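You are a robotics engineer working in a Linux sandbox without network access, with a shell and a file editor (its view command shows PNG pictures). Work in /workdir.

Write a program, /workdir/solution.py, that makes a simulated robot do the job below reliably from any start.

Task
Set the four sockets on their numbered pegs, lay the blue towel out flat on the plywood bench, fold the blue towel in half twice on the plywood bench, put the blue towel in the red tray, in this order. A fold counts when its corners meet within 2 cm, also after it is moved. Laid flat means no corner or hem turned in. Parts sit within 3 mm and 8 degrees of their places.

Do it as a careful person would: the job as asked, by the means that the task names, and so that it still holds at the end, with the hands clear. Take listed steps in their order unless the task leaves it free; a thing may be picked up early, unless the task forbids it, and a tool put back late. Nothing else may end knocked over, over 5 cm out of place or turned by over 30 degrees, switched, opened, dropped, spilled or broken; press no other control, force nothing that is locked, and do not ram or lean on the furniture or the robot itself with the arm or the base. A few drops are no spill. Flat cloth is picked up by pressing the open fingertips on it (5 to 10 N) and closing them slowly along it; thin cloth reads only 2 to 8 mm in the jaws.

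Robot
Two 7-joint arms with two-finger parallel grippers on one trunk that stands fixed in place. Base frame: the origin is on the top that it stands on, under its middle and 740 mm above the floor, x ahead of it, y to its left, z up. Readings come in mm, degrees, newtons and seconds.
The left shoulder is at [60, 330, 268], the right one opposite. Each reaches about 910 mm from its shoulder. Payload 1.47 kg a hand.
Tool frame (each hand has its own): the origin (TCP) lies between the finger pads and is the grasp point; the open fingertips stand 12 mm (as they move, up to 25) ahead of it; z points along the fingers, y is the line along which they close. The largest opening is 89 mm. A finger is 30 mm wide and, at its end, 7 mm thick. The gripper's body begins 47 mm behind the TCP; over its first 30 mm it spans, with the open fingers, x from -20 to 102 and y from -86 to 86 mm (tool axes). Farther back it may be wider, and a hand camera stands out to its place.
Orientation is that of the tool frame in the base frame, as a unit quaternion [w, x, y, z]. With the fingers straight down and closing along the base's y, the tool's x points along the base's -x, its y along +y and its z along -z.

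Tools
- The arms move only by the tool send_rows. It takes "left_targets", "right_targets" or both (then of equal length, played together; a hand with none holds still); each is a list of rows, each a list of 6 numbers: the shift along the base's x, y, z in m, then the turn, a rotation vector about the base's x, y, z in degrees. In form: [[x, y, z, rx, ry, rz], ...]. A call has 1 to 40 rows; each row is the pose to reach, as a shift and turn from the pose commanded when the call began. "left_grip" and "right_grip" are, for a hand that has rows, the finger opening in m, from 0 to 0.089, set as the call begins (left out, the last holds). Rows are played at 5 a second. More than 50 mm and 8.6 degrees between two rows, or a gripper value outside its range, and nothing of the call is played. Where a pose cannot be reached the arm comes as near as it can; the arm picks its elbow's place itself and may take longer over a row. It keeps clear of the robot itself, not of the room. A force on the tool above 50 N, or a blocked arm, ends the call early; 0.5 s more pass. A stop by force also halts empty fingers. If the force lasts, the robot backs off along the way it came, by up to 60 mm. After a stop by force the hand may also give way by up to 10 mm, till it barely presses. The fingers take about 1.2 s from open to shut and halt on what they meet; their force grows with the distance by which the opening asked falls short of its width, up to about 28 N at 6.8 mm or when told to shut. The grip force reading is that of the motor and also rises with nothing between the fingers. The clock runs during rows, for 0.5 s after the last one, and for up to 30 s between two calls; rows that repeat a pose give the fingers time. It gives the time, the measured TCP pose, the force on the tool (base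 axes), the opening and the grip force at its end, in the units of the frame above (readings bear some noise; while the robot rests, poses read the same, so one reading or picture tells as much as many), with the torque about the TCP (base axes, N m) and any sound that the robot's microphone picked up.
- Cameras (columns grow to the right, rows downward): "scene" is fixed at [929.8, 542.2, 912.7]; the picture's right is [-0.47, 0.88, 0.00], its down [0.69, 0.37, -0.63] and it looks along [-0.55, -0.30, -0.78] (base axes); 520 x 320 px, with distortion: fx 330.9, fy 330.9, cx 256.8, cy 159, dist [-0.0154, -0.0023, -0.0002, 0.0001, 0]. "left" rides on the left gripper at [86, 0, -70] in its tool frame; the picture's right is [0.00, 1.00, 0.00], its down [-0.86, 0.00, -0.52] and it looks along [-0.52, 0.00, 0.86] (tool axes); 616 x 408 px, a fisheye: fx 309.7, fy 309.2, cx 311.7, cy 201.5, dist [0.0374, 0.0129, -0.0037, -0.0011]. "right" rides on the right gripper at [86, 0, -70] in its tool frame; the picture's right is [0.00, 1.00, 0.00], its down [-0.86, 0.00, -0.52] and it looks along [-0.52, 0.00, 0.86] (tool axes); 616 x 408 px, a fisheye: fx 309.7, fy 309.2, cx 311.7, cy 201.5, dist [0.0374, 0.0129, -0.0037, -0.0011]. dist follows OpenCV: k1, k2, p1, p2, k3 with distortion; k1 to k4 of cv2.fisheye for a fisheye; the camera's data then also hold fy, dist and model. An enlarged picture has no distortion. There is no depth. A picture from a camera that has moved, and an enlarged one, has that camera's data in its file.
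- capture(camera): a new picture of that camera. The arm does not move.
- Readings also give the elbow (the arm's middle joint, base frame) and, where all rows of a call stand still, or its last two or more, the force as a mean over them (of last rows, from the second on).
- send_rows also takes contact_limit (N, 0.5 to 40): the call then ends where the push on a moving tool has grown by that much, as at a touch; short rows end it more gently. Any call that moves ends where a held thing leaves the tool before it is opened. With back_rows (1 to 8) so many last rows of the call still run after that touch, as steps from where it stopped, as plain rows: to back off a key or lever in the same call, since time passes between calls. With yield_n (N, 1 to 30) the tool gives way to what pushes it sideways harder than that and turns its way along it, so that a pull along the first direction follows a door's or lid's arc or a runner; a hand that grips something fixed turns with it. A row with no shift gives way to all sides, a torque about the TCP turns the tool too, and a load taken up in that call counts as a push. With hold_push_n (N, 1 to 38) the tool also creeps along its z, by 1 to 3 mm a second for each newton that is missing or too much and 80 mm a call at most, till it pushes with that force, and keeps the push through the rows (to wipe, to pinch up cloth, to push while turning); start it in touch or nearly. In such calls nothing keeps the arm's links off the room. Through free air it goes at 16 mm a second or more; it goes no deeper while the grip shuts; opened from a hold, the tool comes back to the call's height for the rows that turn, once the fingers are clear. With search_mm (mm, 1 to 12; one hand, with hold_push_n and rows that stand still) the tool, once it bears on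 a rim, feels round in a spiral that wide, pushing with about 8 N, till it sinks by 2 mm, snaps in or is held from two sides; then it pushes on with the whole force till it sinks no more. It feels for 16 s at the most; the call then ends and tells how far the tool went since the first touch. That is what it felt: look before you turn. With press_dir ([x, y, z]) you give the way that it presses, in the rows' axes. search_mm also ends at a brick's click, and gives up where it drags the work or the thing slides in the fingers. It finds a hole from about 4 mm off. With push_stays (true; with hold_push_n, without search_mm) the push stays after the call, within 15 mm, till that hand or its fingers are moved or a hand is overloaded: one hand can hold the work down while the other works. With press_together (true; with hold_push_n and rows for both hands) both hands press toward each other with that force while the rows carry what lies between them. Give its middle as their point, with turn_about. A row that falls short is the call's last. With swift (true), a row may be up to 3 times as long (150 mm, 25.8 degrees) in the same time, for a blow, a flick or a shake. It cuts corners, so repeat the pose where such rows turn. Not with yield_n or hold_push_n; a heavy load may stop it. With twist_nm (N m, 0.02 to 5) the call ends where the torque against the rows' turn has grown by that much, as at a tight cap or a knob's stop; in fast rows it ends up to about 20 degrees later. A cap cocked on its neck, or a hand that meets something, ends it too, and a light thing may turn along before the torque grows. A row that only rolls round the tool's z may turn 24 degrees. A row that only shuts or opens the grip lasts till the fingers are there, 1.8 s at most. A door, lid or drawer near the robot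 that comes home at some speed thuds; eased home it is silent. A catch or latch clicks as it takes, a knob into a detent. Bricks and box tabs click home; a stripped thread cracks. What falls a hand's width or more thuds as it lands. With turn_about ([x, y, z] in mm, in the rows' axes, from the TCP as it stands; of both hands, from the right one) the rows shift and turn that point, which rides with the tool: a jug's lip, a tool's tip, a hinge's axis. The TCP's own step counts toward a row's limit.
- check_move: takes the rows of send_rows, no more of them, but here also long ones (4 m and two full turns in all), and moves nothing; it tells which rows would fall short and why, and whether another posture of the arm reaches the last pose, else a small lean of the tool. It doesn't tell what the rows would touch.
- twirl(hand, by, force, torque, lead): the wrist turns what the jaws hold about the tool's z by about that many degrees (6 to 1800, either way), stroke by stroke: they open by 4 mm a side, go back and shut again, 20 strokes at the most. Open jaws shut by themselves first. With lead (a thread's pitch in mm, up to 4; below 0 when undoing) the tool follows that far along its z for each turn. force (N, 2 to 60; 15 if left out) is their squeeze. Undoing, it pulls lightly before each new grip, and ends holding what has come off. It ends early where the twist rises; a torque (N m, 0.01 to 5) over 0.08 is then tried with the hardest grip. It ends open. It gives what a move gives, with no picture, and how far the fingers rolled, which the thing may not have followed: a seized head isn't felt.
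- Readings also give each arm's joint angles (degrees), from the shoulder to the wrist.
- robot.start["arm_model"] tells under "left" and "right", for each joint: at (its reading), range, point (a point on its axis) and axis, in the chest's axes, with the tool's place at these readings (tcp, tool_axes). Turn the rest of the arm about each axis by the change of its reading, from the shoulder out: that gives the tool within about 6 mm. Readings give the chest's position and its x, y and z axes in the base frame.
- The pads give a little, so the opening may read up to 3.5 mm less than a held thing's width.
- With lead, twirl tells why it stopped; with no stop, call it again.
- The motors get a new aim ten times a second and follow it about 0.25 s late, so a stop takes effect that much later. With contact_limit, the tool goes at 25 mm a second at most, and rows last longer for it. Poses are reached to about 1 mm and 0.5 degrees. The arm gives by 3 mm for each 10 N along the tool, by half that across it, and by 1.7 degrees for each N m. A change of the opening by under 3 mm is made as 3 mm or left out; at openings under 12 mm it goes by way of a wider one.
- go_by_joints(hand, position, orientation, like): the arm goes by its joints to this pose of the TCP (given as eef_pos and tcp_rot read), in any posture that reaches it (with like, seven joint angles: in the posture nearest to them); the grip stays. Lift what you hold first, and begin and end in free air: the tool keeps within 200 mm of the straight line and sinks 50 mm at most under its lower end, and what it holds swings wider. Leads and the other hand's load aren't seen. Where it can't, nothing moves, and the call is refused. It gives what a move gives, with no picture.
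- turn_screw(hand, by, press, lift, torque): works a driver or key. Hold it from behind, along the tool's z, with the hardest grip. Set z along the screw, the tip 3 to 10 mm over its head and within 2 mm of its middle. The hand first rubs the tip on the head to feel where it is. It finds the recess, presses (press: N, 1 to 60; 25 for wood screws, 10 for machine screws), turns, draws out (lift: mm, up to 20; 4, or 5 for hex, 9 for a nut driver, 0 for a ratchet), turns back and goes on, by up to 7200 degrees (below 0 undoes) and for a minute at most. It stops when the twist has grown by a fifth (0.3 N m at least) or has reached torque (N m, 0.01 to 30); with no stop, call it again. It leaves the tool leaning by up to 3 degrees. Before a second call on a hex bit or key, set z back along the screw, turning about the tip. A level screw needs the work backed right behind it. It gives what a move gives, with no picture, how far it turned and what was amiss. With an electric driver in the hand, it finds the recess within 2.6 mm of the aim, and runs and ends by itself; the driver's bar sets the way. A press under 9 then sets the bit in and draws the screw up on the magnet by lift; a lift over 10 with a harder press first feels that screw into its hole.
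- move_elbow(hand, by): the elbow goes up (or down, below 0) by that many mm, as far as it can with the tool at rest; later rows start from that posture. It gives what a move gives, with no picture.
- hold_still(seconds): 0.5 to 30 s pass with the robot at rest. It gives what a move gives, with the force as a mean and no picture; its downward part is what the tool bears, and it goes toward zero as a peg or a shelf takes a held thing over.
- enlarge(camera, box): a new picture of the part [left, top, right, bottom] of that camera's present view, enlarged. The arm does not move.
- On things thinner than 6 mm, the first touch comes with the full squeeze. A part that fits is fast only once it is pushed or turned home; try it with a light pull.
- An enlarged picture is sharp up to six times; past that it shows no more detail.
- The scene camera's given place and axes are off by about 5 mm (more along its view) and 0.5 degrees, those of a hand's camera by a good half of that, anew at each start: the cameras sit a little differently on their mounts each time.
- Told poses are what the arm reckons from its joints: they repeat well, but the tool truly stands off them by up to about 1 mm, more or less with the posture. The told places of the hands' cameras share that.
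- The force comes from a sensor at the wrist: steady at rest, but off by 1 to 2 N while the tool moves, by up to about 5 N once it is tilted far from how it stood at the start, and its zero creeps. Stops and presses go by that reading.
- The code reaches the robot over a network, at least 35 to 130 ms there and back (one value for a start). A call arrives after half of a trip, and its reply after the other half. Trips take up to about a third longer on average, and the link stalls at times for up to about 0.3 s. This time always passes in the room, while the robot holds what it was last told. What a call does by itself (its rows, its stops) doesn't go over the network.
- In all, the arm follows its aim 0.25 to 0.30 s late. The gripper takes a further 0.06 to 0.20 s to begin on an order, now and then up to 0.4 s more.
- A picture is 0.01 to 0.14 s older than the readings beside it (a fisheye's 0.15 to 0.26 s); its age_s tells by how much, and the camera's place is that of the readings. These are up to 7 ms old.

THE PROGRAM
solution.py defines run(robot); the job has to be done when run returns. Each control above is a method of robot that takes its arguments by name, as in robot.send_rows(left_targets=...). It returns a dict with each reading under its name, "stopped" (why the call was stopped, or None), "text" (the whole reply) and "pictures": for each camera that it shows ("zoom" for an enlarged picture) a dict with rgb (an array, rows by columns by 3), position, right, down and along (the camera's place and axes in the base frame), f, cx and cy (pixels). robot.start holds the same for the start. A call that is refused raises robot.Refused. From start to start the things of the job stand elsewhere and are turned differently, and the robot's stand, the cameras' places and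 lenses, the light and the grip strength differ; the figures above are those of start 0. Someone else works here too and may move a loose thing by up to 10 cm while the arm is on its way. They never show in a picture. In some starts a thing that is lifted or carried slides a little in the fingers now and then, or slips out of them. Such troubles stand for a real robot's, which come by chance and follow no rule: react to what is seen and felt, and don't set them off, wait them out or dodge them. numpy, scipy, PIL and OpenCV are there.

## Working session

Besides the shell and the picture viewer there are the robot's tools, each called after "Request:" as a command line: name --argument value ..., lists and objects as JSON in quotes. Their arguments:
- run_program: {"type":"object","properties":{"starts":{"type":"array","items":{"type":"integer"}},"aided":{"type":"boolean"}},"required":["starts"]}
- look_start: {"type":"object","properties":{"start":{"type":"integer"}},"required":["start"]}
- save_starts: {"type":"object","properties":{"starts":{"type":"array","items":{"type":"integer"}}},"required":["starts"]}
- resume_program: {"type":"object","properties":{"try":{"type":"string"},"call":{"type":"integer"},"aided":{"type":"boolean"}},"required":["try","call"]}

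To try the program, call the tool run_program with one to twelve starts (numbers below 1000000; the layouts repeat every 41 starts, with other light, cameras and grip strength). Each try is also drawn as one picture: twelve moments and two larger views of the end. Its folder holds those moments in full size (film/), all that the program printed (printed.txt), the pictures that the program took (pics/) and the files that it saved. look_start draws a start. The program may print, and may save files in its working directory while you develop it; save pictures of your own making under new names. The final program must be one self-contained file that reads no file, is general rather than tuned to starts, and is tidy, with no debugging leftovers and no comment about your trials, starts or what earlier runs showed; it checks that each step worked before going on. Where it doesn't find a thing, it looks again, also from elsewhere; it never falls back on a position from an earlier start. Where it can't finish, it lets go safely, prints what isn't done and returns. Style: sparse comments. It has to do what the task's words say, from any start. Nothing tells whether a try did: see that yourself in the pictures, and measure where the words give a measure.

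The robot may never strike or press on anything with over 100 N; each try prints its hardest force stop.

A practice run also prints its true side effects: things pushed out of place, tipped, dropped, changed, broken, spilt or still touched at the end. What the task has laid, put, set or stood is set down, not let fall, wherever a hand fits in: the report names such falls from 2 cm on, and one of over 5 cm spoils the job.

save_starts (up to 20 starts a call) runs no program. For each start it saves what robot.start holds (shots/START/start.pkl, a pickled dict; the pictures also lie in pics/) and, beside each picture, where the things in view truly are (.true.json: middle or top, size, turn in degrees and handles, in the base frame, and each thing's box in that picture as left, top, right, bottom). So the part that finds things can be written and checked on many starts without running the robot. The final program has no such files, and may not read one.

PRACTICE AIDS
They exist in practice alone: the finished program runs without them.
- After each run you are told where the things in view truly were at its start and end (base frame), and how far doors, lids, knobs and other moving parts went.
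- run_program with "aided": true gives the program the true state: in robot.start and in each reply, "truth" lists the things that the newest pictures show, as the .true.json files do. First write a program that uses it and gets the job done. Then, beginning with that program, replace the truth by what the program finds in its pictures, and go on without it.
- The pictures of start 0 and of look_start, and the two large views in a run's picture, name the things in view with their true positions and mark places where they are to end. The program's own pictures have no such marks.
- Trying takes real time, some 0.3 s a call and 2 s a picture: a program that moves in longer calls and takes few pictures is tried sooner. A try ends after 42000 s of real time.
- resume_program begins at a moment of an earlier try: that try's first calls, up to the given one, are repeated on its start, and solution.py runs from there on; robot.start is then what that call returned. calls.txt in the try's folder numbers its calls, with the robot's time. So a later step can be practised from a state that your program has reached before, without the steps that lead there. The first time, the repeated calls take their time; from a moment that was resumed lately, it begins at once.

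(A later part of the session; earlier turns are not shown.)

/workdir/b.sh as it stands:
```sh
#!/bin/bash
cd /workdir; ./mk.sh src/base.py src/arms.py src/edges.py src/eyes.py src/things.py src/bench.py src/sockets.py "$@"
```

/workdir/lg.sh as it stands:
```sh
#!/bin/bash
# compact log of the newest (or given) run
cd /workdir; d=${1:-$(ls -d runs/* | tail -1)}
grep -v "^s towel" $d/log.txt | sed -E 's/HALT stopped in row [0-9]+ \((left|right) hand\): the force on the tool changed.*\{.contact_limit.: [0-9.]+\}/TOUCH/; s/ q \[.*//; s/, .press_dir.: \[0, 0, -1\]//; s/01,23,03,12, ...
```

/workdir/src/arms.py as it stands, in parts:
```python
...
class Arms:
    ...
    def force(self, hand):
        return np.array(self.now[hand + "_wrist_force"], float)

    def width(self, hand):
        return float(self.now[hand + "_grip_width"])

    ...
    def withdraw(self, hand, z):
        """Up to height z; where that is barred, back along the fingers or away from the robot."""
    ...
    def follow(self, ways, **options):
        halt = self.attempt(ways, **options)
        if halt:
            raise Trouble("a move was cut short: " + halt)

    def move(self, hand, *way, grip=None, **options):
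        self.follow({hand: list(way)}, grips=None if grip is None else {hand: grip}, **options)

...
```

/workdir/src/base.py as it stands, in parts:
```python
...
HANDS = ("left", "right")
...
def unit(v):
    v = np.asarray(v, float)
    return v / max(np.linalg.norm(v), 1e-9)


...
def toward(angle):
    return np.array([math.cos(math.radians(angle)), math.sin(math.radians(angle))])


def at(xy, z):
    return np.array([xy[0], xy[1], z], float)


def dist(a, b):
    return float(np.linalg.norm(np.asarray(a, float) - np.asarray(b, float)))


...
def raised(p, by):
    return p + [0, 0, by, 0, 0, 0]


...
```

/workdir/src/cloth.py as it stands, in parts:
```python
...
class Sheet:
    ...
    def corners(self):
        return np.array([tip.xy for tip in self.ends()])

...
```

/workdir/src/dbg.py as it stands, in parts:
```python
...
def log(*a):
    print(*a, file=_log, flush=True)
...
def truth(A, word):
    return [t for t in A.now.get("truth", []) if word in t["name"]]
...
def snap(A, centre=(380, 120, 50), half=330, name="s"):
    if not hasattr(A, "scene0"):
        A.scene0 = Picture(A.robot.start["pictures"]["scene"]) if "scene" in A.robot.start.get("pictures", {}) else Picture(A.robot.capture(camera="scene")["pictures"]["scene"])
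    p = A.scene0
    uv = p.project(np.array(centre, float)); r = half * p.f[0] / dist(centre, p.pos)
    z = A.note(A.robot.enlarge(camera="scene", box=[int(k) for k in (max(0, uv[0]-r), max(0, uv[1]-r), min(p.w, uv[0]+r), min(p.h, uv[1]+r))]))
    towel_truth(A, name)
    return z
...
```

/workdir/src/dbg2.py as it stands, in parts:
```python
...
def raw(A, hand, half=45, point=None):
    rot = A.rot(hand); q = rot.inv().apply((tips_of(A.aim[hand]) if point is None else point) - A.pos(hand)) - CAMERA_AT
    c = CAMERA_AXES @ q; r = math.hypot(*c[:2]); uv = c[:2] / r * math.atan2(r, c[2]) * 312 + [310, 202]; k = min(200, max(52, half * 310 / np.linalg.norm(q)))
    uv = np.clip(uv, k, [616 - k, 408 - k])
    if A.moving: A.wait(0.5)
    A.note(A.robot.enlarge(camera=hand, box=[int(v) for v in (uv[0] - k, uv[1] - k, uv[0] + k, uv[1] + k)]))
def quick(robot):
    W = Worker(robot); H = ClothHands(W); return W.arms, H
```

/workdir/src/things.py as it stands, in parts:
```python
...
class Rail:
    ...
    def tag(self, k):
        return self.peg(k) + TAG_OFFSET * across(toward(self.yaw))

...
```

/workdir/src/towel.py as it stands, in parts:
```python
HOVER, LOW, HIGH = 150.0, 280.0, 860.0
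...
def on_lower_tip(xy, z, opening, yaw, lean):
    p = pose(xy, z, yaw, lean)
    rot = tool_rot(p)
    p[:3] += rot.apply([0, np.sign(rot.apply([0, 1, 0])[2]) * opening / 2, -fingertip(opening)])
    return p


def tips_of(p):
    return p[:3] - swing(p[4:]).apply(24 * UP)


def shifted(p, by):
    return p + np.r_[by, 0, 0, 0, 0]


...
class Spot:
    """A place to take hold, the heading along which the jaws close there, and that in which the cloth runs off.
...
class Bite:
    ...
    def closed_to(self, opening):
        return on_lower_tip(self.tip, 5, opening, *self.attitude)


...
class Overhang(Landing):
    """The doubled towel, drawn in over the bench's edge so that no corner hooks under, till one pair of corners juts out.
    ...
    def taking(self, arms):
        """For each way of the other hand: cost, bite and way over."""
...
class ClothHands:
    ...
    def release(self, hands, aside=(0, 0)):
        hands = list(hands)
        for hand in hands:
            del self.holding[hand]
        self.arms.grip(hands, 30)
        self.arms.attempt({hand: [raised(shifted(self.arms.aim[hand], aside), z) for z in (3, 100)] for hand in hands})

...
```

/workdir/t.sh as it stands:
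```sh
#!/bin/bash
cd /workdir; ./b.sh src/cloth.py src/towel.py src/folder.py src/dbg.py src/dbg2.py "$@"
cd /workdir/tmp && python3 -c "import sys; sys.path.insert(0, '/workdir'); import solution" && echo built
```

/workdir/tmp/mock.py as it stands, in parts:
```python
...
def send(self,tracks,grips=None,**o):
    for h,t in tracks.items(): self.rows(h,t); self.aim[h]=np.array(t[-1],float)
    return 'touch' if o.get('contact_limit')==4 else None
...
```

```bash
cd /workdir && python3 sum.py 123; python3 tmp/rel.py 123 124 125; cat src/dbg.py; cat cn.py; cat v.sh
```

```text
123_start45 S@208 #34:26% GM M unpinch #54:98%/f1.1 flatten #56:98%/f0.6 fold !a move was cut short: left hand out of reach, ap! #59:98%/f0.7 fold #63:25%/m6/g[16,19,19,18,7,4] stow #67:26%/m6/g[21,19,12,29,8,10] GM M unpinch !end late! END 980.3
123_start46 S@137 #27:25% GM unpinch #40:97%/f0.7 fold #44:26%/m6/g[22,13,7,29,8,17] stow #48:26%/m5/g[24,22,22,25,2,3] DONE END 507.0
123_start49 S@118 #27:22% GM M unpinch #43:96%/f3.4 spread unpinch #46:98%/f2.1 flatten #48:98%/f2.0 flatten #50:98%/f2.0 flatten #52:98%/f2.2 spread unpinch #55:99%/f2.3 flatten #57:99%/f2.1 flatten #59:99%/f2.4 flatten !T is out of reach! #60:99%/f2.2 spread unpinch #63:99%/f1.7 flatten #65:99%/f2.2 flatten #67:99%/f2.4 flatten !T is out of reach! #68:99%/f2.2 spread unpinch #71:98%/f1.8 flatten #73:98%/f2.3 flatten #75:98%/f2.2 flatten #77:98%/f1.7 GM M unpinch !end late! END 1086.7
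123_start51 S@180 #30:24% GM M M unpinch #57:94%/f3.9 spread !T slipped! GM !T slipped! GM unpinch #76:93%/f2.6 flatten #78:98%/f0.6 fold !end late! END 917.1
123_start52 S@127 #27:24% GM unpinch #40:97%/f0.7 fold #44:26%/m10/g[5,36,35,25,27,31] GM unpinch #54:85% spread !T slipped! GM M unpinch #69:93%/f3.0 spread !T slipped! GM unpinch !end late! END 951.5
123_start54 S@117 #27:25% GM M unpinch #44:54% GM M unpinch #61:91%/f2.7 flatten #63:92%/f2.7 flatten #65:93%/f2.5 flatten #67:94%/f2.5 spread !T slipped! GM M M unpinch !end late! END 994.4
123_start55 S@204 #30:25% GM M unpinch #53:97%/f0.7 fold #57:26%/m6/g[11,19,30,12,16,20] GM unpinch #71:74% spread !T slipped! GM unpinch !end late! END 931.0
123_start64 S@140 #30:25% !a move was cut short: right hand out of reach, a! #32:25% GM M unpinch #46:96%/f1.3 flatten #48:99%/f0.6 fold #52:25%/m7/g[16,7,10,19,7,16] stow #56:25%/m4/g[6,2,14,11,12,12] DONE END 605.7
123_start70 S@116 #27:26% GM M unpinch #44:96%/f3.0 spread unpinch #47:94%/f1.5 flatten #49:94%/f1.5 flatten #51:95%/f1.3 fold !there is no room for T! #54:18% Gcatch !no corner was caught! #65:17% Gcatch !no corner was caught! #76:32% Gcatch !no corner was caught! #87:21% GM unpinch !end late! END 1008.7
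123_start71 S@132 #27:26% GM M M unpinch #54:65% GM M unpinch #74:95%/f2.5 flatten #76:95%/f0.9 fold #80:26%/m10/g[10,35,37,20,27,29] GM M M unpinch !end late! END 1070.1
123_start80 S@141 #27:25% GM M M M unpinch #55:93%/f2.8 flatten #57:95%/f0.6 fold #61:25%/m8/g[34,2,18,24,20,24] stow !the corners were missed! #65:24%/m13/g[28,3,18,24,21,25] stow #69:25%/m10/g[27,2,12,18,13,20] GM unpinch !end late! END 967.4
123_start9 S@213 #37:24% GM !T slipped! GM !T slipped! GM M unpinch #77:87%/f5.2 spread unpinch #80:98%/f1.5 flatten #82:98%/f0.6 fold #86:26%/m5/g[7,13,22,20,15,23] GM unpinch !end late! END 1041.7
123_start45 flat [449, 444, 294, 296, 546, 524]
123_start45 flat [449, 444, 294, 296, 546, 524]
   left 20 hang z [32. 33. 27. 32.]
      prerelease  [294, 20, -38]   [279, 10, -27]   [-8, -2, 1]      [7, -2, 1]      
      find_pairs  [293, 23, -39]   [279, 12, -29]   [-8, -2, 1]      [7, -2, 1]      
      bite        [300, 6, 20]     [283, 2, 18]     [-8, -2, 1]      [7, -2, 1]      
      preslip     [-13, 6, 26]     [10, 0, 23]      [-16, 2, 1]      [-2, 0, 1]      
      turn_over   [-17, 4, 8]      [1, 0, 4]        [-17, 1, 1]      [-1, 0, 1]      
123_start46 flat [441, 450, 293, 288, 543, 519]
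   left 20 hang z [31. 36. 30. 30.]
      prerelease  [292, 17, -34]   [272, 9, -20]    [-12, -1, 1]     [2, -2, 1]      
      find_pairs  [293, 16, -32]   [272, 9, -20]    [-12, -1, 1]     [2, -2, 1]      
      bite        [294, 5, 17]     [271, 4, 13]     [-12, -1, 1]     [2, -2, 1]      
      preslip     [-3, 5, 23]      [23, 2, 18]      [-11, 0, 1]      [1, -3, 1]      
      turn_over   [-4, 1, 4]       [18, -2, 4]      [-11, 0, 1]      [1, -2, 1]      
123_start51 flat [452, 450, 293, 290, 530, 544]
   left 20 hang z [27. 31. 32. 31.]
      prerelease  [287, 14, -35]   [286, 16, -34]   [-2, 0, 5]       [-1, 0, 7]      
      find_pairs  [288, 13, -34]   [286, 15, -33]   [-2, 0, 5]       [-1, 0, 7]      
      bite        [292, 1, 20]     [290, 4, 16]     [-2, 0, 5]       [-1, 0, 7]      
      preslip     [9, -1, 26]      [6, 5, 25]       [-1, 0, 4]       [0, 0, 5]       
      turn_over   [0, 1, 7]        [1, 3, 8]        [-2, 0, 4]       [0, 0, 5]       
123_start52 flat [454, 443, 295, 288, 545, 525]
   left 20 hang z [36. 32. 49. 16.]
      prerelease  [289, 12, -24]   [283, 11, -24]   [-9, 16, 1]      [0, -17, 1]     
      find_pairs  [290, 12, -24]   [283, 12, -25]   [-9, 17, 1]      [0, -17, 1]     
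      bite        [292, 4, 18]     [285, 6, 14]     [-7, 16, 1]      [1, -17, 1]     
      preslip     [10, 2, 23]      [11, 5, 22]      [-22, 15, 1]     [-8, -19, 1]    
      turn_over   [7, 2, 3]        [11, 2, 5]       [-22, 15, 1]     [-8, -19, 1]    
123_start55 flat [451, 441, 291, 290, 542, 523]
   left 20 hang z [32. 36. 31. 29.]
      prerelease  [298, 17, -17]   [279, 11, -14]   [-9, -1, 1]      [3, -4, 1]      
      find_pairs  [297, 17, -19]   [278, 13, -15]   [-9, -1, 1]      [3, -4, 2]      
      bite        [297, 18, 10]    [278, 8, 13]     [-8, -2, 1]      [3, -4, 2]      
      preslip     [0, 17, 17]      [24, 6, 19]      [-9, 1, 1]       [2, -3, 1]      
      turn_over   [4, 9, 5]        [21, 0, 7]       [-9, 1, 2]       [2, -2, 2]      
123_start64 flat [453, 453, 288, 293, 543, 534]
   left 20 hang z [29. 30. 32. 31.]
      prerelease  [288, 13, -33]   [280, 26, -40]   [-4, 2, 1]       [3, 0, 2]       
      find_pairs  [288, 14, -34]   [279, 26, -41]   [-4, 2, 1]       [3, 0, 2]       
      bite        [293, 0, 21]     [279, 13, 9]     [-4, 2, 1]       [4, -1, 2]      
      preslip     [5, -1, 27]      [15, 13, 18]     [-5, 2, 1]       [2, 0, 2]       
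      turn_over   [-8, 9, 7]       [5, 14, 14]      [-7, 7, 1]       [-1, 4, 3]      
123_start70 flat [453, 440, 265, 288, 540, 510]
123_start71 flat [448, 443, 285, 282, 542, 514]
   right -25 hang z [31. 32. 53. 18.]
      prerelease  [281, 18, -34]   [271, 17, -31]   [-10, 17, 1]     [1, -15, 1]     
      find_pairs  [281, 19, -35]   [270, 19, -32]   [-10, 19, 1]     [1, -14, 1]     
      bite        [289, 5, 22]     [275, 6, 16]     [-10, 19, 1]     [1, -14, 1]     
      preslip     [23, 5, 28]      [31, 9, 23]      [-12, 19, 1]     [1, -15, 1]     
      turn_over   [11, 2, 7]       [21, 3, 9]       [-12, 19, 1]     [1, -14, 1]     
123_start80 flat [449, 444, 286, 294, 547, 518]
   left 20 hang z [35. 37. 48. 16.]
      prerelease  [285, 15, -31]   [282, 15, -32]   [-8, 17, 1]      [-1, -16, 1]    
      find_pairs  [286, 19, -33]   [284, 19, -34]   [-5, 20, 1]      [1, -13, 1]     
      bite        [291, 3, 18]     [289, 6, 15]     [-5, 19, 1]      [1, -13, 1]     
      preslip     [19, 2, 24]      [16, 7, 23]      [-6, 18, 1]      [2, -14, 1]     
      turn_over   [11, 2, 5]       [11, 3, 7]       [-6, 18, 1]      [3, -15, 1]     
123_start9 flat [451, 453, 286, 292, 537, 536]
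   left 20 hang z [35. 33. 35. 31.]
      prerelease  [286, 19, -34]   [280, 26, -40]   [0, 2, 2]        [-1, -4, 4]     
      find_pairs  [285, 20, -35]   [279, 27, -41]   [0, 2, 2]        [-1, -4, 4]     
      bite        [287, 1, 18]     [286, 10, 12]    [0, 2, 2]        [-1, -4, 4]     
      preslip     [23, 2, 23]      [19, 12, 19]     [2, 2, 1]        [1, -4, 3]      
      turn_over   [8, 15, 9]       [16, 8, 17]      [1, 4, 1]        [0, -2, 3]      
124_start46 flat [454, 453, 293, 292, 541, 538]
   left 20 hang z [30. 34. 30. 30.]
      prerelease  [290, 13, -30]   [279, 7, -23]    [-9, -1, 1]      [-1, -3, 1]     
      find_pairs  [289, 14, -30]   [279, 7, -24]    [-9, -1, 1]      [-1, -3, 1]     
      bite        [292, 4, 13]     [281, 2, 13]     [-7, -3, 1]      [1, -5, 1]      
      preslip     [-1, 5, 22]      [16, 0, 21]      [-13, -5, 2]     [-5, -6, 1]     
      turn_over   [1, 0, 6]        [8, -2, 4]       [-15, -4, 1]     [-7, -6, 1]     
125_start46 flat [452, 453, 293, 292, 540, 538]
   left 20 hang z [34. 29. 30. 30.]
      prerelease  [281, 9, -23]    [290, 15, -30]   [-1, -3, 1]      [-8, -3, 2]     
      find_pairs  [282, 10, -24]   [289, 16, -31]   [-1, -3, 1]      [-8, -3, 2]     
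      bite        [283, 3, 13]     [293, 8, 11]     [1, -5, 1]       [-5, -4, 2]     
      preslip     [3, 2, 20]       [-13, 7, 21]     [-7, -8, 0]      [-12, -7, 3]    
      turn_over   [-4, 0, 4]       [-11, 3, 6]      [-8, -6, 1]      [-14, -7, 2]    
import pickle, time
np.set_printoptions(suppress=True, precision=1, linewidth=250)
_n = [0]
_log = open("log.txt", "a")
def log(*a):
    print(*a, file=_log, flush=True)
def keep(name, obj):
    _n[0] += 1
    if isinstance(obj, Picture):
        obj = obj.data
    pickle.dump(obj, open(f"{_n[0]:03d}_{name}.pkl", "wb"))
def truth(A, word):
    return [t for t in A.now.get("truth", []) if word in t["name"]]
def brief(A, hand, tag=""):
    log(tag, hand[0], "t", A.now["t"], A.pos(hand), A.aim[hand][3:].round(), "F", A.force(hand), "w", A.width(hand), A.now[hand+"_grip_force"], "q", A.joints(hand).round().astype(int), "ez", A.now[hand+"_elbow"][2])
def towel_truth(A, tag=""):
    for t in truth(A, "towel"):
        log(tag, "towel", np.array(t["own_corners"]).astype(int).tolist(), t["lies_open"], t["top_z"])
def snap(A, centre=(380, 120, 50), half=330, name="s"):
    if not hasattr(A, "scene0"):
        A.scene0 = Picture(A.robot.start["pictures"]["scene"]) if "scene" in A.robot.start.get("pictures", {}) else Picture(A.robot.capture(camera="scene")["pictures"]["scene"])
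    p = A.scene0
    uv = p.project(np.array(centre, float)); r = half * p.f[0] / dist(centre, p.pos)
    z = A.note(A.robot.enlarge(camera="scene", box=[int(k) for k in (max(0, uv[0]-r), max(0, uv[1]-r), min(p.w, uv[0]+r), min(p.h, uv[1]+r))]))
    towel_truth(A, name)
    return z
def corners(A):
    return np.array(truth(A, "towel")[0]["own_corners"])
def bench_xy(A, u, v):
    b = [t for t in A.robot.start["truth"] if "bench" in t["name"]][0]
    e = toward(b["yaw"])
    return np.array(b["top"][:2]) + u*e + v*across(e)
_take = Eyes.take
def _keep_take(self, hand, box=None):
    P = _take(self, hand, box); A = self.arms
    if hand == "scene":
        keep("scene", dict(P.data, truth=A.now.get("truth"), hand=hand, t=A.now["t"], error=self.error.get(hand), wood=self.wood.get(hand))); return P
    keep(hand + ("_zoom" if box else ""), dict(P.data, truth=A.now.get("truth"), tcp=A.pos(hand), aim=A.aim[hand].copy(), hand=hand, width=A.width(hand), t=A.now["t"], error=self.error.get(hand), wood=self.wood.get(hand)))
    return P
Eyes.take = _keep_take
def _fmt(v):
    if isinstance(v, Socket): return f"S{v.k}({v.foot.round(1)} tilt {v.tilt:.1f} yaw {v.yaw():.1f})"
    if isinstance(v, Rail): return f"Rail({v.middle.round(1)} {v.yaw:.1f} {v.lift:.1f})"
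    if isinstance(v, (Picture,)): return "P"
    if isinstance(v, np.ndarray): return str(v.round(1)) if v.size < 13 else "arr"
    if isinstance(v, (list, tuple)): return "(" + ", ".join(_fmt(x) for x in v[:8]) + ")"
    if isinstance(v, dict): return "{" + ", ".join(f"{k}: {_fmt(x)}" for k, x in v.items()) + "}"
    if isinstance(v, float): return f"{v:.2f}"
    return str(v)[:110] if isinstance(v, (str, int, bool, np.generic, type(None))) else type(v).__name__
_A = []
def trace(cls, *names, args=True):
    for name in names:
        def wrap_(f, name=name):
            def g(*a, **k):
                t0 = time.process_time()
                r = f(*a, **k)
                log(f"[{_A[0].now['t'] if _A else 0} #{_n[0]} cpu{time.process_time()-t0:.1f}] {name}", _fmt(a[1:]) if args else "", "->", _fmt(r))
                return r
            return g
        f = cls.__dict__[name]
        setattr(cls, name, staticmethod(wrap_(f.__func__)) if isinstance(f, staticmethod) else wrap_(f))
_init = Arms.__init__
def _init2(self, robot):
    _A.append(self); _init(self, robot)
    self.robot = _Spy(robot)
_why = [""]
class _Spy:
    def __init__(self, robot): self._r = robot
    def __getattr__(self, k): return getattr(self._r, k)
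    def check_move(self, **k):
        r = self._r.check_move(**k); t = r["text"]; _why[0] = t[t.find("(") + 1:][:70].replace("\n", " "); return r
Arms.__init__ = _init2
_send = Arms.send
def _send2(self, tracks, grips=None, **o):
    r = _send(self, tracks, grips, **o)
    if r or o or grips:
        for h in tracks: brief(self, h, f"   {'HALT ' + r[:150] if r else ''} {grips or ''} {o or ''}")
    for h in tracks:
        if self.now[h + "_elbow"][2] < 330: log("LOW ELBOW", h, self.now[h + "_elbow"], self.joints(h))
    return r
Arms.send = _send2
_possible = Arms.possible
def _possible2(self, ways):
    r = _possible(self, ways)
    if not r: log("   impossible", {h: _fmt(w[-1]) for h, w in ways.items()}, _why[0])
    return r
Arms.possible = _possible2
trace(SocketSetter, "choose", "held", "look_from", "locate")
trace(Socket, "find"); trace(Rail, "refined", args=False)
import sys,re
# cn.py run pattern : call numbers at log lines matching pattern
for a in sys.argv[2:]:
    d='runs/'+a.replace('_','_start'); C=[l.split() for l in open(d+'/calls.txt')]
    out=[]
    for l in open(d+'/log.txt'):
        if re.search(sys.argv[1],l) and l.startswith('['):
            t=float(l[1:].split()[0]); out.append((l.split('] ')[1].strip()[:16], max(int(c[0]) for c in C if float(c[1])<=t+0.01), t))
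    print(a,out[:6])
#!/bin/bash
cd /workdir; G=${G:-"LOOK|T \[|lay|STEP|TROUB|imposs|: 0"} W=${W:-170} ./lg.sh; d=$(ls -d runs/* | tail -1); rm -f tmp/m.png; python3 tools.py tmp/m.png ${1:-3} ${2:-440} $d/pics/*zoom.png 2>/dev/null
```

```bash
cd /workdir && sed -n 280,304p runs/126_start110/calls.txt | cut -c1-220; grep -n -A32 "STEP fold" runs/126_start110/log.txt | cut -c1-220 | tail -22; grep -A40 "pairs found" runs/126_start110/log.txt | cut -c1-200 | head -34
```

```text
280 448.3 s send_rows
281 449.4 s hold_still
282 449.4 s capture
283 451.7 s send_rows
284 453.4 s send_rows
285 458.9 s send_rows
286 459.9 s send_rows
287 460.1 s check_move
288 464.4 s send_rows
289 469.5 s send_rows
290 470.9 s send_rows
291 472.3 s send_rows
292 473.3 s send_rows
293 474.7 s send_rows
294 474.8 s enlarge
295 478.2 s send_rows
296 478.3 s check_move
297 481.5 s send_rows
298 481.6 s check_move
299 487.3 s send_rows
300 487.4 s enlarge
301 488.8 s send_rows
302 490.4 s send_rows
303 491.4 s send_rows
304 491.5 s enlarge
141-    {'left': 0, 'right': 0}  l t 360.1 [436.3 225.3  25.8] [39.  0. -0.] F [1.1 0.7 2.5] w 2.3 26.0 q [-24  12  37 145 -15  26  65] ez 547.0
142-    {'left': 0, 'right': 0}  r t 360.1 [242.9  70.8  26.1] [39.  0.  0.] F [0.  0.7 4. ] w 2.3 25.8 q [ 17  24  46 134 -32  33  50] ez 521.8
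143-[360.1 #40 cpu0.5] take  -> {left: ([431.9 223.9  24.   38.6   0.    0. ], Spot), right: ([243.   71.   24.   38.6   0.    0. ], Spot)}
144-     {'contact_limit': 2.2} l t 364.4 [441.4 229.8 268.8] [39.  0.  0.] F [-1.5 -1.4 -0.2] w 2.3 26.1 q [-25 -19  35 126  12  71  43] ez 558.9
145-     {'contact_limit': 2.2} r t 364.4 [236.2  64.9 268.7] [39.  0.  0.] F [ 1.4  1.  -0.5] w 2.3 26.1 q [  4 -16  56 119  14  71  16] ez 558.1
146-[364.4 #40 cpu0.0] tauten  -> 264.00
147-[364.4 #40 cpu0.1] hoist  -> None
148-s towel [[221, 61, 30], [229, 53, 28], [454, 237, 30], [450, 244, 31]] 0.04 258.0
149-   HANG T [[221, 61, 30], [229, 53, 28], [454, 237, 30], [450, 244, 31]] 0.04 258.0 01,23,03,12,02,13: [11, 8, 293, 291, 292, 292]
150-[376.5 #40 cpu0.4] lay  -> Over(left skew 20 edge [560. -12.] near [591. -43.] far [ 326. -167.])
151-s towel [[325, -169, 1], [329, -171, 2], [578, -29, -36], [571, -21, -42]] 0.48 19.0
152-   prerelease T [[325, -169, 1], [329, -171, 2], [578, -29, -36], [571, -21, -42]] 0.48 19.0 01,23,03,12,02,13: [5, 12, 290, 289, 292, 288]
153-    {'right': 30}  r t 378.1 [250.4  28.2  29.1] [26.  0.  0.] F [ 0.2 -0.2 -0.2] w 29.6 0.0 q [ 13  16  47 141 -25  30  55] ez 539.0
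154-   pairs planned [591.1 -43.1] [ 326.4 -166.6]
155-    {'right': 89.0}  r t 382.5 [ 520.5 -112.3  256.6] [105.  -4.  15.] F [-0.3 -0.3 -0.7] w 88.9 0.2 q [  4   6  15 107  15  67 -92] ez 554.9
156-[383.6 #41 cpu0] peek
157-   PEEK T [[325, -169, 1], [329, -171, 2], [577, -29, -37], [571, -21, -42]] 0.49 19.0 01,23,03,12,02,13: [5, 11, 290, 288, 291, 288]
158-s towel [[325, -169, 1], [329, -171, 2], [577, -29, -37], [571, -21, -42]] 0.49 19.0
159-   find_pairs T [[325, -169, 1], [329, -171, 2], [577, -29, -37], [571, -21, -42]] 0.49 19.0 01,23,03,12,02,13: [5, 11, 290, 288, 291, 288]
160-   pairs found [587.9 -46.4] [ 329.6 -170.1]
161-   REL once near [[-3.0, 20.0], [-5.0, 30.0]] far [[-4.0, 3.0], [-1.0, -1.0]]
162-    {'right': 88}  r t 388.4 [546.3 -90.7 176.5] [-32. -15.  36.] F [ 0.  -0.2 -0.2] w 88.9 0.2 q [  7  22   6 102  39  70  26] ez 519.0
   pairs found [587.9 -46.4] [ 329.6 -170.1]
   REL once near [[-3.0, 20.0], [-5.0, 30.0]] far [[-4.0, 3.0], [-1.0, -1.0]]
    {'right': 88}  r t 388.4 [546.3 -90.7 176.5] [-32. -15.  36.] F [ 0.  -0.2 -0.2] w 88.9 0.2 q [  7  22   6 102  39  70  26] ez 519.0
     {'contact_limit': 6} r t 399.3 [552.4 -29.4  44. ] [-145.  -25.   53.] F [ 0.  -0.2 -0.3] w 88.9 0.1 q [ 12  47   1  92  59  73 123] ez 428.9
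    {'right': np.int64(66)}  r t 400.6 [558.7 -38.6  39.5] [-145.  -25.   53.] F [ 0.  -0.3 -0.2] w 66.0 0.0 q [ 11  48   1  90  59  74 122] ez 423.8
    {'right': np.int64(44)}  r t 402.1 [564.3 -45.8  32.4] [-145.  -25.   53.] F [ 0.  -0.4 -0.3] w 43.9 0.0 q [ 10  50   0  89  58  75 122] ez 416.8
    {'right': np.int64(22)}  r t 403.4 [568.9 -51.9  24.3] [-145.  -25.   53.] F [ 0.  -0.1 -0.3] w 22.1 0.2 q [ 10  52   0  87  58  75 122] ez 409.1
    {'right': np.int64(0)}  r t 404.8 [573.4 -55.7  14.6] [-145.  -25.   53.] F [-0.5  0.9  0.5] w 2.9 25.9 q [  9  53   0  86  58  75 121] ez 401.2
s towel [[326, -169, 1], [330, -171, 2], [591, -43, 17], [589, -41, 14]] 0.5 19.0
   bite T [[326, -169, 1], [330, -171, 2], [591, -43, 17], [589, -41, 14]] 0.5 19.0 01,23,03,12,02,13: [5, 4, 293, 291, 294, 290]
s towel [[320, -172, 1], [320, -176, 2], [324, -168, 25], [318, -167, 25]] 0.26 25.0
   preslip T [[320, -172, 1], [320, -176, 2], [324, -168, 25], [318, -167, 25]] 0.26 25.0 01,23,03,12,02,13: [4, 6, 25, 25, 25, 25]
   REL (out,n) nearUp nearLow farLow farUp [[4, 1], [-1, 4], [-1, -1], [-3, -4]] MAX 25
    {'right': 12}  r t 413.1 [ 341.8 -163.1   34.7] [ 15. -25.  53.] F [ 0.3 -0.4 -0.2] w 11.7 0.1 q [-16  20  17 142  52  63 -58] ez 525.0
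    {'left': 30}  l t 418.5 [245.9  29.3  33.2] [-154.    0.   -0.] F [ 0.3 -0.1  0. ] w 30.4 0.0 q [-31  34  83 149 -57  42 -55] ez 507.2
s towel [[318, -171, 1], [317, -174, 2], [304, -162, 6], [306, -166, 11]] 0.26 22.0
   turn_over T [[318, -171, 1], [317, -174, 2], [304, -162, 6], [306, -166, 11]] 0.26 22.0 01,23,03,12,02,13: [3, 7, 16, 18, 17, 16]
   REL (out,n) nearUp nearLow farLow farUp [[-4, 9], [-4, 4], [5, -5], [3, -8]] MAX 18
[425.2 #41 cpu0.0] unwind (left, [200. 620. 300.  60.   0.   0.], (-64, -32, 0, 134, 0, 78, 0)) -> None
    {'right': 89.0}  r t 428.6 [292.5 -73.4 266.6] [30. 14.  8.] F [-0.1 -0.2 -0.3] w 88.9 0.1 q [ -6 -56  44 146  38  67 -13] ez 465.1
[429.7 #42] LOOK Sheet(area 25.7 box 233x151 hid 0 ([ 443. -115.] a92 f2) ([349.  93.] a92 f3) ([219.  30.] a90 f4) ([ 306. -166.] a92 f11)) misfit [140, 58, 6] faults [16.8 16.9 16.5 16.5]
 T [[318, -171, 1], [317, -174, 2], [304, -162, 6], [306, -166, 11]] 0.26 22.0 01,23,03,12,02,13: [3, 7, 16, 18, 17, 16]
   REL (out,n) nearUp nearLow farLow farUp [[-4, 9], [-4, 4], [5, -5], [3, -8]] MAX 18
[429.7 #42 cpu0.0] streak ([ 318.4 -171.2]) -> 0.03
[429.7 #42 cpu0.0] well_folded  -> True
[429.7 #42] STEP stow
    {'left': 89.0}  l t 437.9 [575.6 482.9 380.2] [30. 14.  8.] F [-0.1  0.  -0.1] w 88.9 0.0 q [-40  -1  24  98  -4  67  16] ez 562.0
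TRAY Tray([639. 516.] 114 True) [([634.0, 516.0, 4.0], 24.0)]
    {'left': 89.0}  l t 444.1 [480.5  53.6 299.5] [15. 15.  4.] F [0.  0.5 0. ] w 88.9 0.1 q [-28  -8  63 112  -6  61  53] ez 562.0
[445.2 #44 cpu0.1] find_edge ([590.4  18.9], [-0.7  0.7]) -> [590.4  18.9]
    {'left': 80.0}  l t 448.3 [329.6 -44.7 150.1] [25.  0.  0.] F [ 0.2  0.  -0.1] w 80.1 0.0 q [-15  12  72 126 -15  52  91] ez 551.0
   HALT stopped in row 2 (left hand): the force on the tool changed by as much as was asked; the commanded pose now lies on the row's line, as far along as th  {'contact_limit': 4} l t 453.4 [329.2 -4
     {'hold_push_n': 4, 'press_dir': [0, 0, -1]} l t 458.9 [583.2 130.2  18.6] [45.  0. -0.] F [-1.  -1.   4.1] w 80.3 1.5 q [-11  40  35 105 -32  44  86] ez 463.0
    {'left': 80}  l t 464.4 [609.2 -10.   -9.8] [-25.  21.  45.] F [ 0.3  0.4 -0.4] w 80.1 0.2 q [ 38  75  21  48 -65  92  42] ez 296.0
```

```bash
cd /workdir && awk '$2>370 && $2<423' runs/126_start110/calls.txt | tr '\n' ';'; ls runs/126_start110/pics | tail -24; python3 - <<'E'
import re
print(open('/workdir/tools.py').read())
E
```

```text
236 370.7 s hold_still;237 376.5 s send_rows;238 376.6 s enlarge;239 378.1 s send_rows;240 379.5 s send_rows;241 379.6 s check_move;242 382.5 s send_rows;243 383.6 s hold_still;244 383.6 s capture;245 384.2 s enlarge;246 384.4 s check_move;247 388.4 s send_rows;248 393.5 s send_rows;249 399.3 s send_rows;250 400.6 s send_rows;251 402.1 s send_rows;252 403.4 s send_rows;253 404.8 s send_rows;254 404.9 s enlarge;255 409.6 s send_rows;256 411.6 s send_rows;257 411.7 s enlarge;258 413.1 s send_rows;259 415.6 s send_rows;260 416.9 s send_rows;261 418.5 s send_rows;262 420.7 s send_rows;263 420.8 s enlarge;264 421.9 s send_rows;283_zoom.json
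283_zoom.png
293_zoom.json
293_zoom.png
296_zoom.json
296_zoom.png
303_zoom.json
303_zoom.png
309_right.json
309_right.png
315_left.json
315_left.png
319_left.json
319_left.png
323_left.json
323_left.png
336_zoom.json
336_zoom.png
342_zoom.json
342_zoom.png
347_zoom.json
347_zoom.png
351_left.json
351_left.png
import cv2, numpy as np, glob, pickle, sys, os
def mont(ims, out, cols=3, size=None, labels=None):
    ims=[cv2.imread(i) if isinstance(i,str) else i for i in ims]
    ims=[cv2.cvtColor(i,cv2.COLOR_GRAY2BGR) if i.ndim==2 else i for i in ims]
    if size: ims=[cv2.resize(i,None,fx=size/max(i.shape[:2]),fy=size/max(i.shape[:2]),interpolation=cv2.INTER_AREA if size<max(i.shape[:2]) else cv2.INTER_CUBIC) for i in ims]
    H=max(i.shape[0] for i in ims); W=max(i.shape[1] for i in ims)
    rows=(len(ims)+cols-1)//cols
    M=np.zeros((rows*H,cols*W,3),np.uint8)
    for k,i in enumerate(ims):
        i=np.ascontiguousarray(i).copy()
        if labels: cv2.putText(i,str(labels[k]),(3,14),0,0.45,(0,255,255),1)
        M[k//cols*H:k//cols*H+i.shape[0],k%cols*W:k%cols*W+i.shape[1]]=i
    cv2.imwrite(out,M)
def bgr(rgb): return np.ascontiguousarray(rgb[...,::-1])
if __name__=='__main__':
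    out,cols,size=sys.argv[1],int(sys.argv[2]),int(sys.argv[3])
    mont(sys.argv[4:],out,cols,size,[os.path.basename(f)[:-4] for f in sys.argv[4:]])
```

```bash
cd /workdir && cat > exp/e81.py <<'E'
def setup81(robot):
    A, H = quick(robot)
    place = Overhang(np.array([560., -12.]), toward(135), 20, "left")
    place.holds = [tips_of(A.aim["left"])[:2], np.array([250.4, 28.2])]
    place.near, place.far = np.array([587.9, -46.4]), np.array([329.6, -170.1])
    log(A.aim)
    _, bite, over = min(place.taking(A), key=lambda o: dist(o[1].closed_to(0), A.aim["right"]))
    log(bite.closed_to(0))
    H.holding = {h: Spot(0, 0) for h in HANDS}
    B = np.array([place.out, place.n]).T
    def show(tag, c=(330, -80, 20), half=200):
        snap(A, c, half); C = corners(A)[[2, 3, 0, 1]]
        log("SHOW", tag.ljust(10), " ".join(str(x.round().astype(int).tolist()).ljust(16) for x in np.c_[(C[:, :2] - place.far) @ B, C[:, 2]]), truth(A, "towel")[0]["top_z"], A.force("left"), A.force("right"), A.width("right"))
    return A, H, place, bite, over, show
E
cat > exp/e82.py <<'E'
def run(robot):
    A, H, place, bite, over, show = setup81(robot)
    keeping = place.keeping(A.aim["left"][3], 35)
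    show("start")
    A.follow({"right": over[:3], "left": keeping[:3]}, speed=100); show("3")
    for k in (3, 4, 5):
        A.follow({"right": over[k:k + 1], "left": keeping[k:k + 1]}, speed=100); show(str(k + 1))
    p = A.aim["right"]
    p = on_lower_tip(tips_of(p), max(20, tips_of(p)[2]), 12, p[3], p[4:])
    A.send({"right": [p]}, {"right": 12}); show("opened"); raw(A, "right", 70)
    A.move("right", raised(shifted(p, -50 * unit(p[4:])), 12), speed=60); show("drawn"); raw(A, "right", 70, at(place.far, 5))
    A.withdraw("right", HOVER); show("up")
    del H.holding["right"]
    H.release(["left"]); show("released")
E
./t.sh exp/e81.py exp/e82.py
```

```text
built
```

Request:
resume_program --try "126_start110" --call 254 --aided true

```text
start 110: the program ran to its end; ended at 424 s after 23 calls; force stops 0; side effects: none; picture: runs/127_start110/film.png
truly, at the start (base frame, mm): thirteen millimetre socket middle [419.0, -2.0, 19.0], turned 17.0 degrees; seventeen millimetre socket middle [155.0, 5.0, 19.0], turned -113.0 degrees; nineteen millimetre socket middle [113.0, 204.0, 19.0], turned -88.0 degrees; twenty-four millimetre socket middle [266.0, 57.0, 19.0], turned -168.0 degrees; blue towel middle [428.0, 131.0, 17.0], its own corners [[385.0, 89.0, 1.0], [537.0, 144.0, 1.0], [504.0, 186.0, 19.0], [282.0, 102.0, 1.0]], 25% lying open; plywood bench top [318.0, 247.0, 0.0], turned 45.0 degrees; red tray top [634.0, 516.0, 4.0], turned 24.0 degrees
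truly, at the end (base frame, mm): thirteen millimetre socket middle [188.0, -191.0, 31.0], turned 46.0 degrees; seventeen millimetre socket middle [152.0, -154.0, 31.0], turned -135.0 degrees; nineteen millimetre socket middle [114.0, -117.0, 31.0], turned 45.0 degrees; twenty-four millimetre socket middle [77.0, -80.0, 31.0], turned -135.0 degrees; blue towel middle [333.0, -41.0, 4.0], its own corners [[321.0, -168.0, 1.0], [320.0, -172.0, 2.0], [308.0, -161.0, 6.0], [312.0, -168.0, 11.0]], 26% lying open; plywood bench top [318.0, 247.0, 0.0], turned 45.0 degrees; red tray top [634.0, 516.0, 4.0], turned 24.0 degrees
```

```bash
cd /workdir; G=SHOW W=200 ./v.sh 4 400
```

```text
SHOW start [291, 5, 17] [290, 7, 14] [-3, 3, 1] [0, -1, 2] 19.0 [ 0.9 -1.1 0.2] [-0.4 0.9 0.5] 2.9
SHOW 3 [189, 14, 103] [189, 19, 104] [-1, 3, 1] [0, -1, 2] 104.0 [ 1.5 -3.4 0. ] [-1.3 3.2 -0.3] 2.9
SHOW 4 [129, 10, 97] [126, 14, 98] [-1, 3, 1] [0, -1, 2] 98.0 [ 0.8 -3.4 0. ] [-1.2 2.7 -0.5] 2.9
SHOW 5 [63, 7, 69] [60, 11, 70] [-1, 3, 1] [0, -1, 2] 70.0 [ 1.8 -3.2 0.2] [-1.7 2.9 -0.4] 2.9
SHOW 6 [-4, 3, 26] [-9, 6, 26] [-6, 3, 1] [-8, 1, 2] 26.0 [ 2.6 -3.6 0.5] [-1.4 3. -0.2] 2.9
SHOW opened [-13, 21, 21] [-13, 17, 29] [-7, 6, 1] [-9, 2, 2] 29.0 [ 0.1 -0.3 0.9] [ 0.1 -0.2 -0.4] 11.7
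SHOW drawn [-16, 17, 5] [-15, 9, 11] [-7, 6, 1] [-10, 2, 2] 22.0 [ 0.3 -0.1 1. ] [ 0.2 -0.2 -0.4] 11.7
SHOW up [-16, 17, 5] [-15, 9, 11] [-7, 6, 1] [-10, 2, 2] 22.0 [ 0.5 -0.2 1.3] [ 0.3 -0.2 -0.2] 11.7
SHOW released [-16, 17, 6] [-15, 9, 11] [-7, 6, 1] [-10, 2, 2] 20.0 [ 0.3 -0.3 0.3] [ 0.2 -0.2 -0.2] 11.7
```

View /workdir/tmp/m.png

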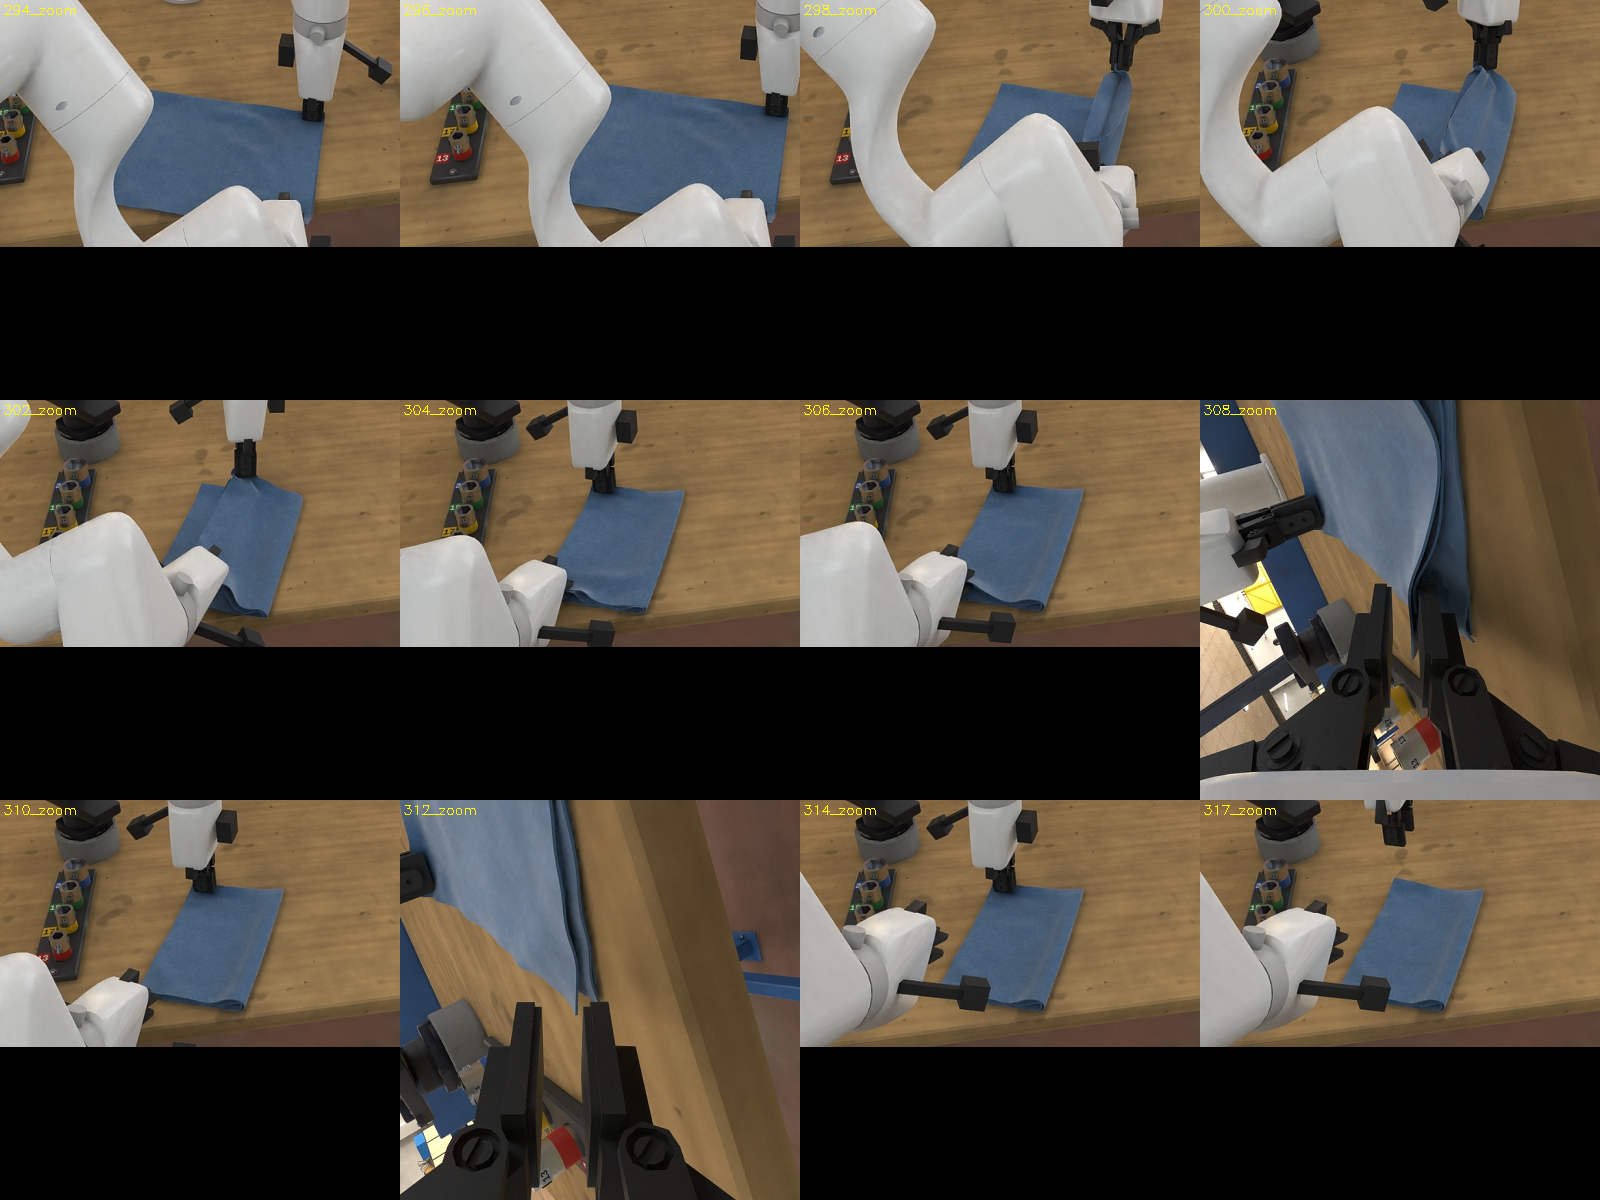

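```bash
cd /workdir && cat > exp/e82.py <<'E'
def run(robot):
    A, H, place, bite, over, show = setup81(robot)
    keeping = [shifted(p, -6 * place.n) for p in place.keeping(A.aim["left"][3], 35)]
    over[-1] = raised(over[-1], 7)
    A.follow({"right": over, "left": keeping}, speed=100); show("6")
    p = A.aim["right"]
    p = on_lower_tip(tips_of(p), max(20, tips_of(p)[2]), 12, p[3], p[4:])
    A.send({"right": [p]}, {"right": 12}); show("opened")
    A.move("right", raised(shifted(p, -50 * unit(p[4:])), 12), speed=60)
    A.withdraw("right", HOVER)
    del H.holding["right"]
    H.release(["left"]); show("released")
E
./t.sh exp/e81.py exp/e82.py
```

```text
built
```

Request:
resume_program --try "126_start110" --call 254 --aided true

```text
start 110: the program ran to its end; ended at 419 s after 11 calls; force stops 0; side effects: none; picture: runs/128_start110/film.png
truly, at the start (base frame, mm): thirteen millimetre socket middle [419.0, -2.0, 19.0], turned 17.0 degrees; seventeen millimetre socket middle [155.0, 5.0, 19.0], turned -113.0 degrees; nineteen millimetre socket middle [113.0, 204.0, 19.0], turned -88.0 degrees; twenty-four millimetre socket middle [266.0, 57.0, 19.0], turned -168.0 degrees; blue towel middle [428.0, 131.0, 17.0], its own corners [[385.0, 89.0, 1.0], [537.0, 144.0, 1.0], [504.0, 186.0, 19.0], [282.0, 102.0, 1.0]], 25% lying open; plywood bench top [318.0, 247.0, 0.0], turned 45.0 degrees; red tray top [634.0, 516.0, 4.0], turned 24.0 degrees
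truly, at the end (base frame, mm): thirteen millimetre socket middle [188.0, -191.0, 31.0], turned 46.0 degrees; seventeen millimetre socket middle [152.0, -154.0, 31.0], turned -135.0 degrees; nineteen millimetre socket middle [114.0, -117.0, 31.0], turned 45.0 degrees; twenty-four millimetre socket middle [77.0, -80.0, 31.0], turned -135.0 degrees; blue towel middle [335.0, -43.0, 5.0], its own corners [[323.0, -168.0, 1.0], [325.0, -171.0, 2.0], [307.0, -166.0, 1.0], [309.0, -168.0, 8.0]], 26% lying open; plywood bench top [318.0, 247.0, 0.0], turned 45.0 degrees; red tray top [634.0, 516.0, 4.0], turned 24.0 degrees
```

```bash
cd /workdir; G=SHOW W=200 ./v.sh 4 400
```

```text
SHOW 6 [-5, 3, 33] [-10, 7, 32] [-5, 3, 1] [-3, -1, 2] 33.0 [ 3. -4.7 1.4] [-2.3 4.6 -0.6] 2.9
SHOW opened [-16, 19, 25] [-15, 18, 30] [-5, 5, 1] [-4, 1, 2] 30.0 [ 0. -0.1 0. ] [ 0.1 -0.3 -0.3] 11.7
SHOW released [-19, 13, 1] [-18, 11, 8] [-5, 5, 1] [-5, 1, 2] 20.0 [ 0. -0.3 -0.3] [ 0.1 -0.2 -0.2] 11.7
```

```bash
cd /workdir && for s in 97 101 106 107 110 115; do grep -h "int64(0)}" runs/126_start$s/log.txt | head -1 | cut -c1-150; done; cat > exp/e82.py <<'E'
def run(robot):
    A, H, place, bite, over, show = setup81(robot)
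    keeping = place.keeping(A.aim["left"][3], 35)
    def F(tag): log("SHOW", tag, (A.force("right") - A.force("left")) / 2, tips_of(A.aim["left"]), tips_of(A.aim["right"]), round(dist(*(tips_of(A.aim[h]) for h in HANDS)), 1), A.width("left"))
    F("start"); raw(A, "left", 60); raw(A, "right", 60)
    for k in (0, 1, 2):
        A.follow({"right": over[k:k + 1], "left": keeping[k:k + 1]}, speed=100); F(k + 1)
    raw(A, "right", 60)
    for s in (5, 10, 15):
        A.move("left", shifted(keeping[2], -s * place.n)); F(-s)
    A.follow({"right": over[3:], "left": [shifted(p, -15 * place.n) for p in keeping[3:]]}, speed=100); F(6); show("6"); raw(A, "left", 60); raw(A, "right", 60)
E
./t.sh exp/e81.py exp/e82.py
```

```text
    {'right': np.int64(0)}  r t 369.4 [541.3 -82.   14.1] [-145.  -25.   53.] F [0.4 2.3 2.4] w 2.9 28.0 q [  4  48   4  96  54  72 118] ez 425.9
    {'right': np.int64(0)}  r t 411.7 [542.4 -79.6  17.7] [-145.  -25.   53.] F [-0.3 -0.1  0.6] w 2.8 28.0 q [ 14  48  -8  95  62  78 115] ez 425.0
    {'right': np.int64(0)}  r t 427.1 [544.1 -80.   14. ] [-145.  -25.   53.] F [-0.2 -0.9 -2.2] w 2.7 28.2 q [ 22  50 -18  93  68  83 113] ez 417.0
    {'right': np.int64(0)}  r t 692.0 [543.9 -80.1  14.6] [-145.  -25.   53.] F [-0.3  1.1  3. ] w 2.8 23.1 q [ 14  49  -8  94  62  78 115] ez 423.0
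    {'right': np.int64(0)}  r t 404.8 [573.4 -55.7  14.6] [-145.  -25.   53.] F [-0.5  0.9  0.5] w 2.9 25.9 q [  9  53   0  86  58  75 121] ez 401.2
    {'right': np.int64(0)}  r t 622.0 [538.6 -87.1  17.6] [-145.  -25.   53.] F [0.  0.4 0.2] w 2.7 28.1 q [ 18  48 -13  95  64  81 114] ez 425.1
built
```

Request:
resume_program --try "126_start110" --call 254 --aided true

```text
start 110: the program ran to its end; ended at 419 s after 16 calls; force stops 0; side effects: shop towel is still touched; picture: runs/129_start110/film.png
truly, at the start (base frame, mm): thirteen millimetre socket middle [419.0, -2.0, 19.0], turned 17.0 degrees; seventeen millimetre socket middle [155.0, 5.0, 19.0], turned -113.0 degrees; nineteen millimetre socket middle [113.0, 204.0, 19.0], turned -88.0 degrees; twenty-four millimetre socket middle [266.0, 57.0, 19.0], turned -168.0 degrees; blue towel middle [428.0, 131.0, 17.0], its own corners [[385.0, 89.0, 1.0], [537.0, 144.0, 1.0], [504.0, 186.0, 19.0], [282.0, 102.0, 1.0]], 25% lying open; plywood bench top [318.0, 247.0, 0.0], turned 45.0 degrees; red tray top [634.0, 516.0, 4.0], turned 24.0 degrees
truly, at the end (base frame, mm): thirteen millimetre socket middle [188.0, -191.0, 31.0], turned 46.0 degrees; seventeen millimetre socket middle [152.0, -154.0, 31.0], turned -135.0 degrees; nineteen millimetre socket middle [114.0, -117.0, 31.0], turned 45.0 degrees; twenty-four millimetre socket middle [77.0, -80.0, 31.0], turned -135.0 degrees; blue towel middle [336.0, -46.0, 4.0], its own corners [[317.0, -173.0, 1.0], [317.0, -176.0, 2.0], [327.0, -170.0, 26.0], [321.0, -169.0, 26.0]], 26% lying open; plywood bench top [318.0, 247.0, 0.0], turned 45.0 degrees; red tray top [634.0, 516.0, 4.0], turned 24.0 degrees
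```

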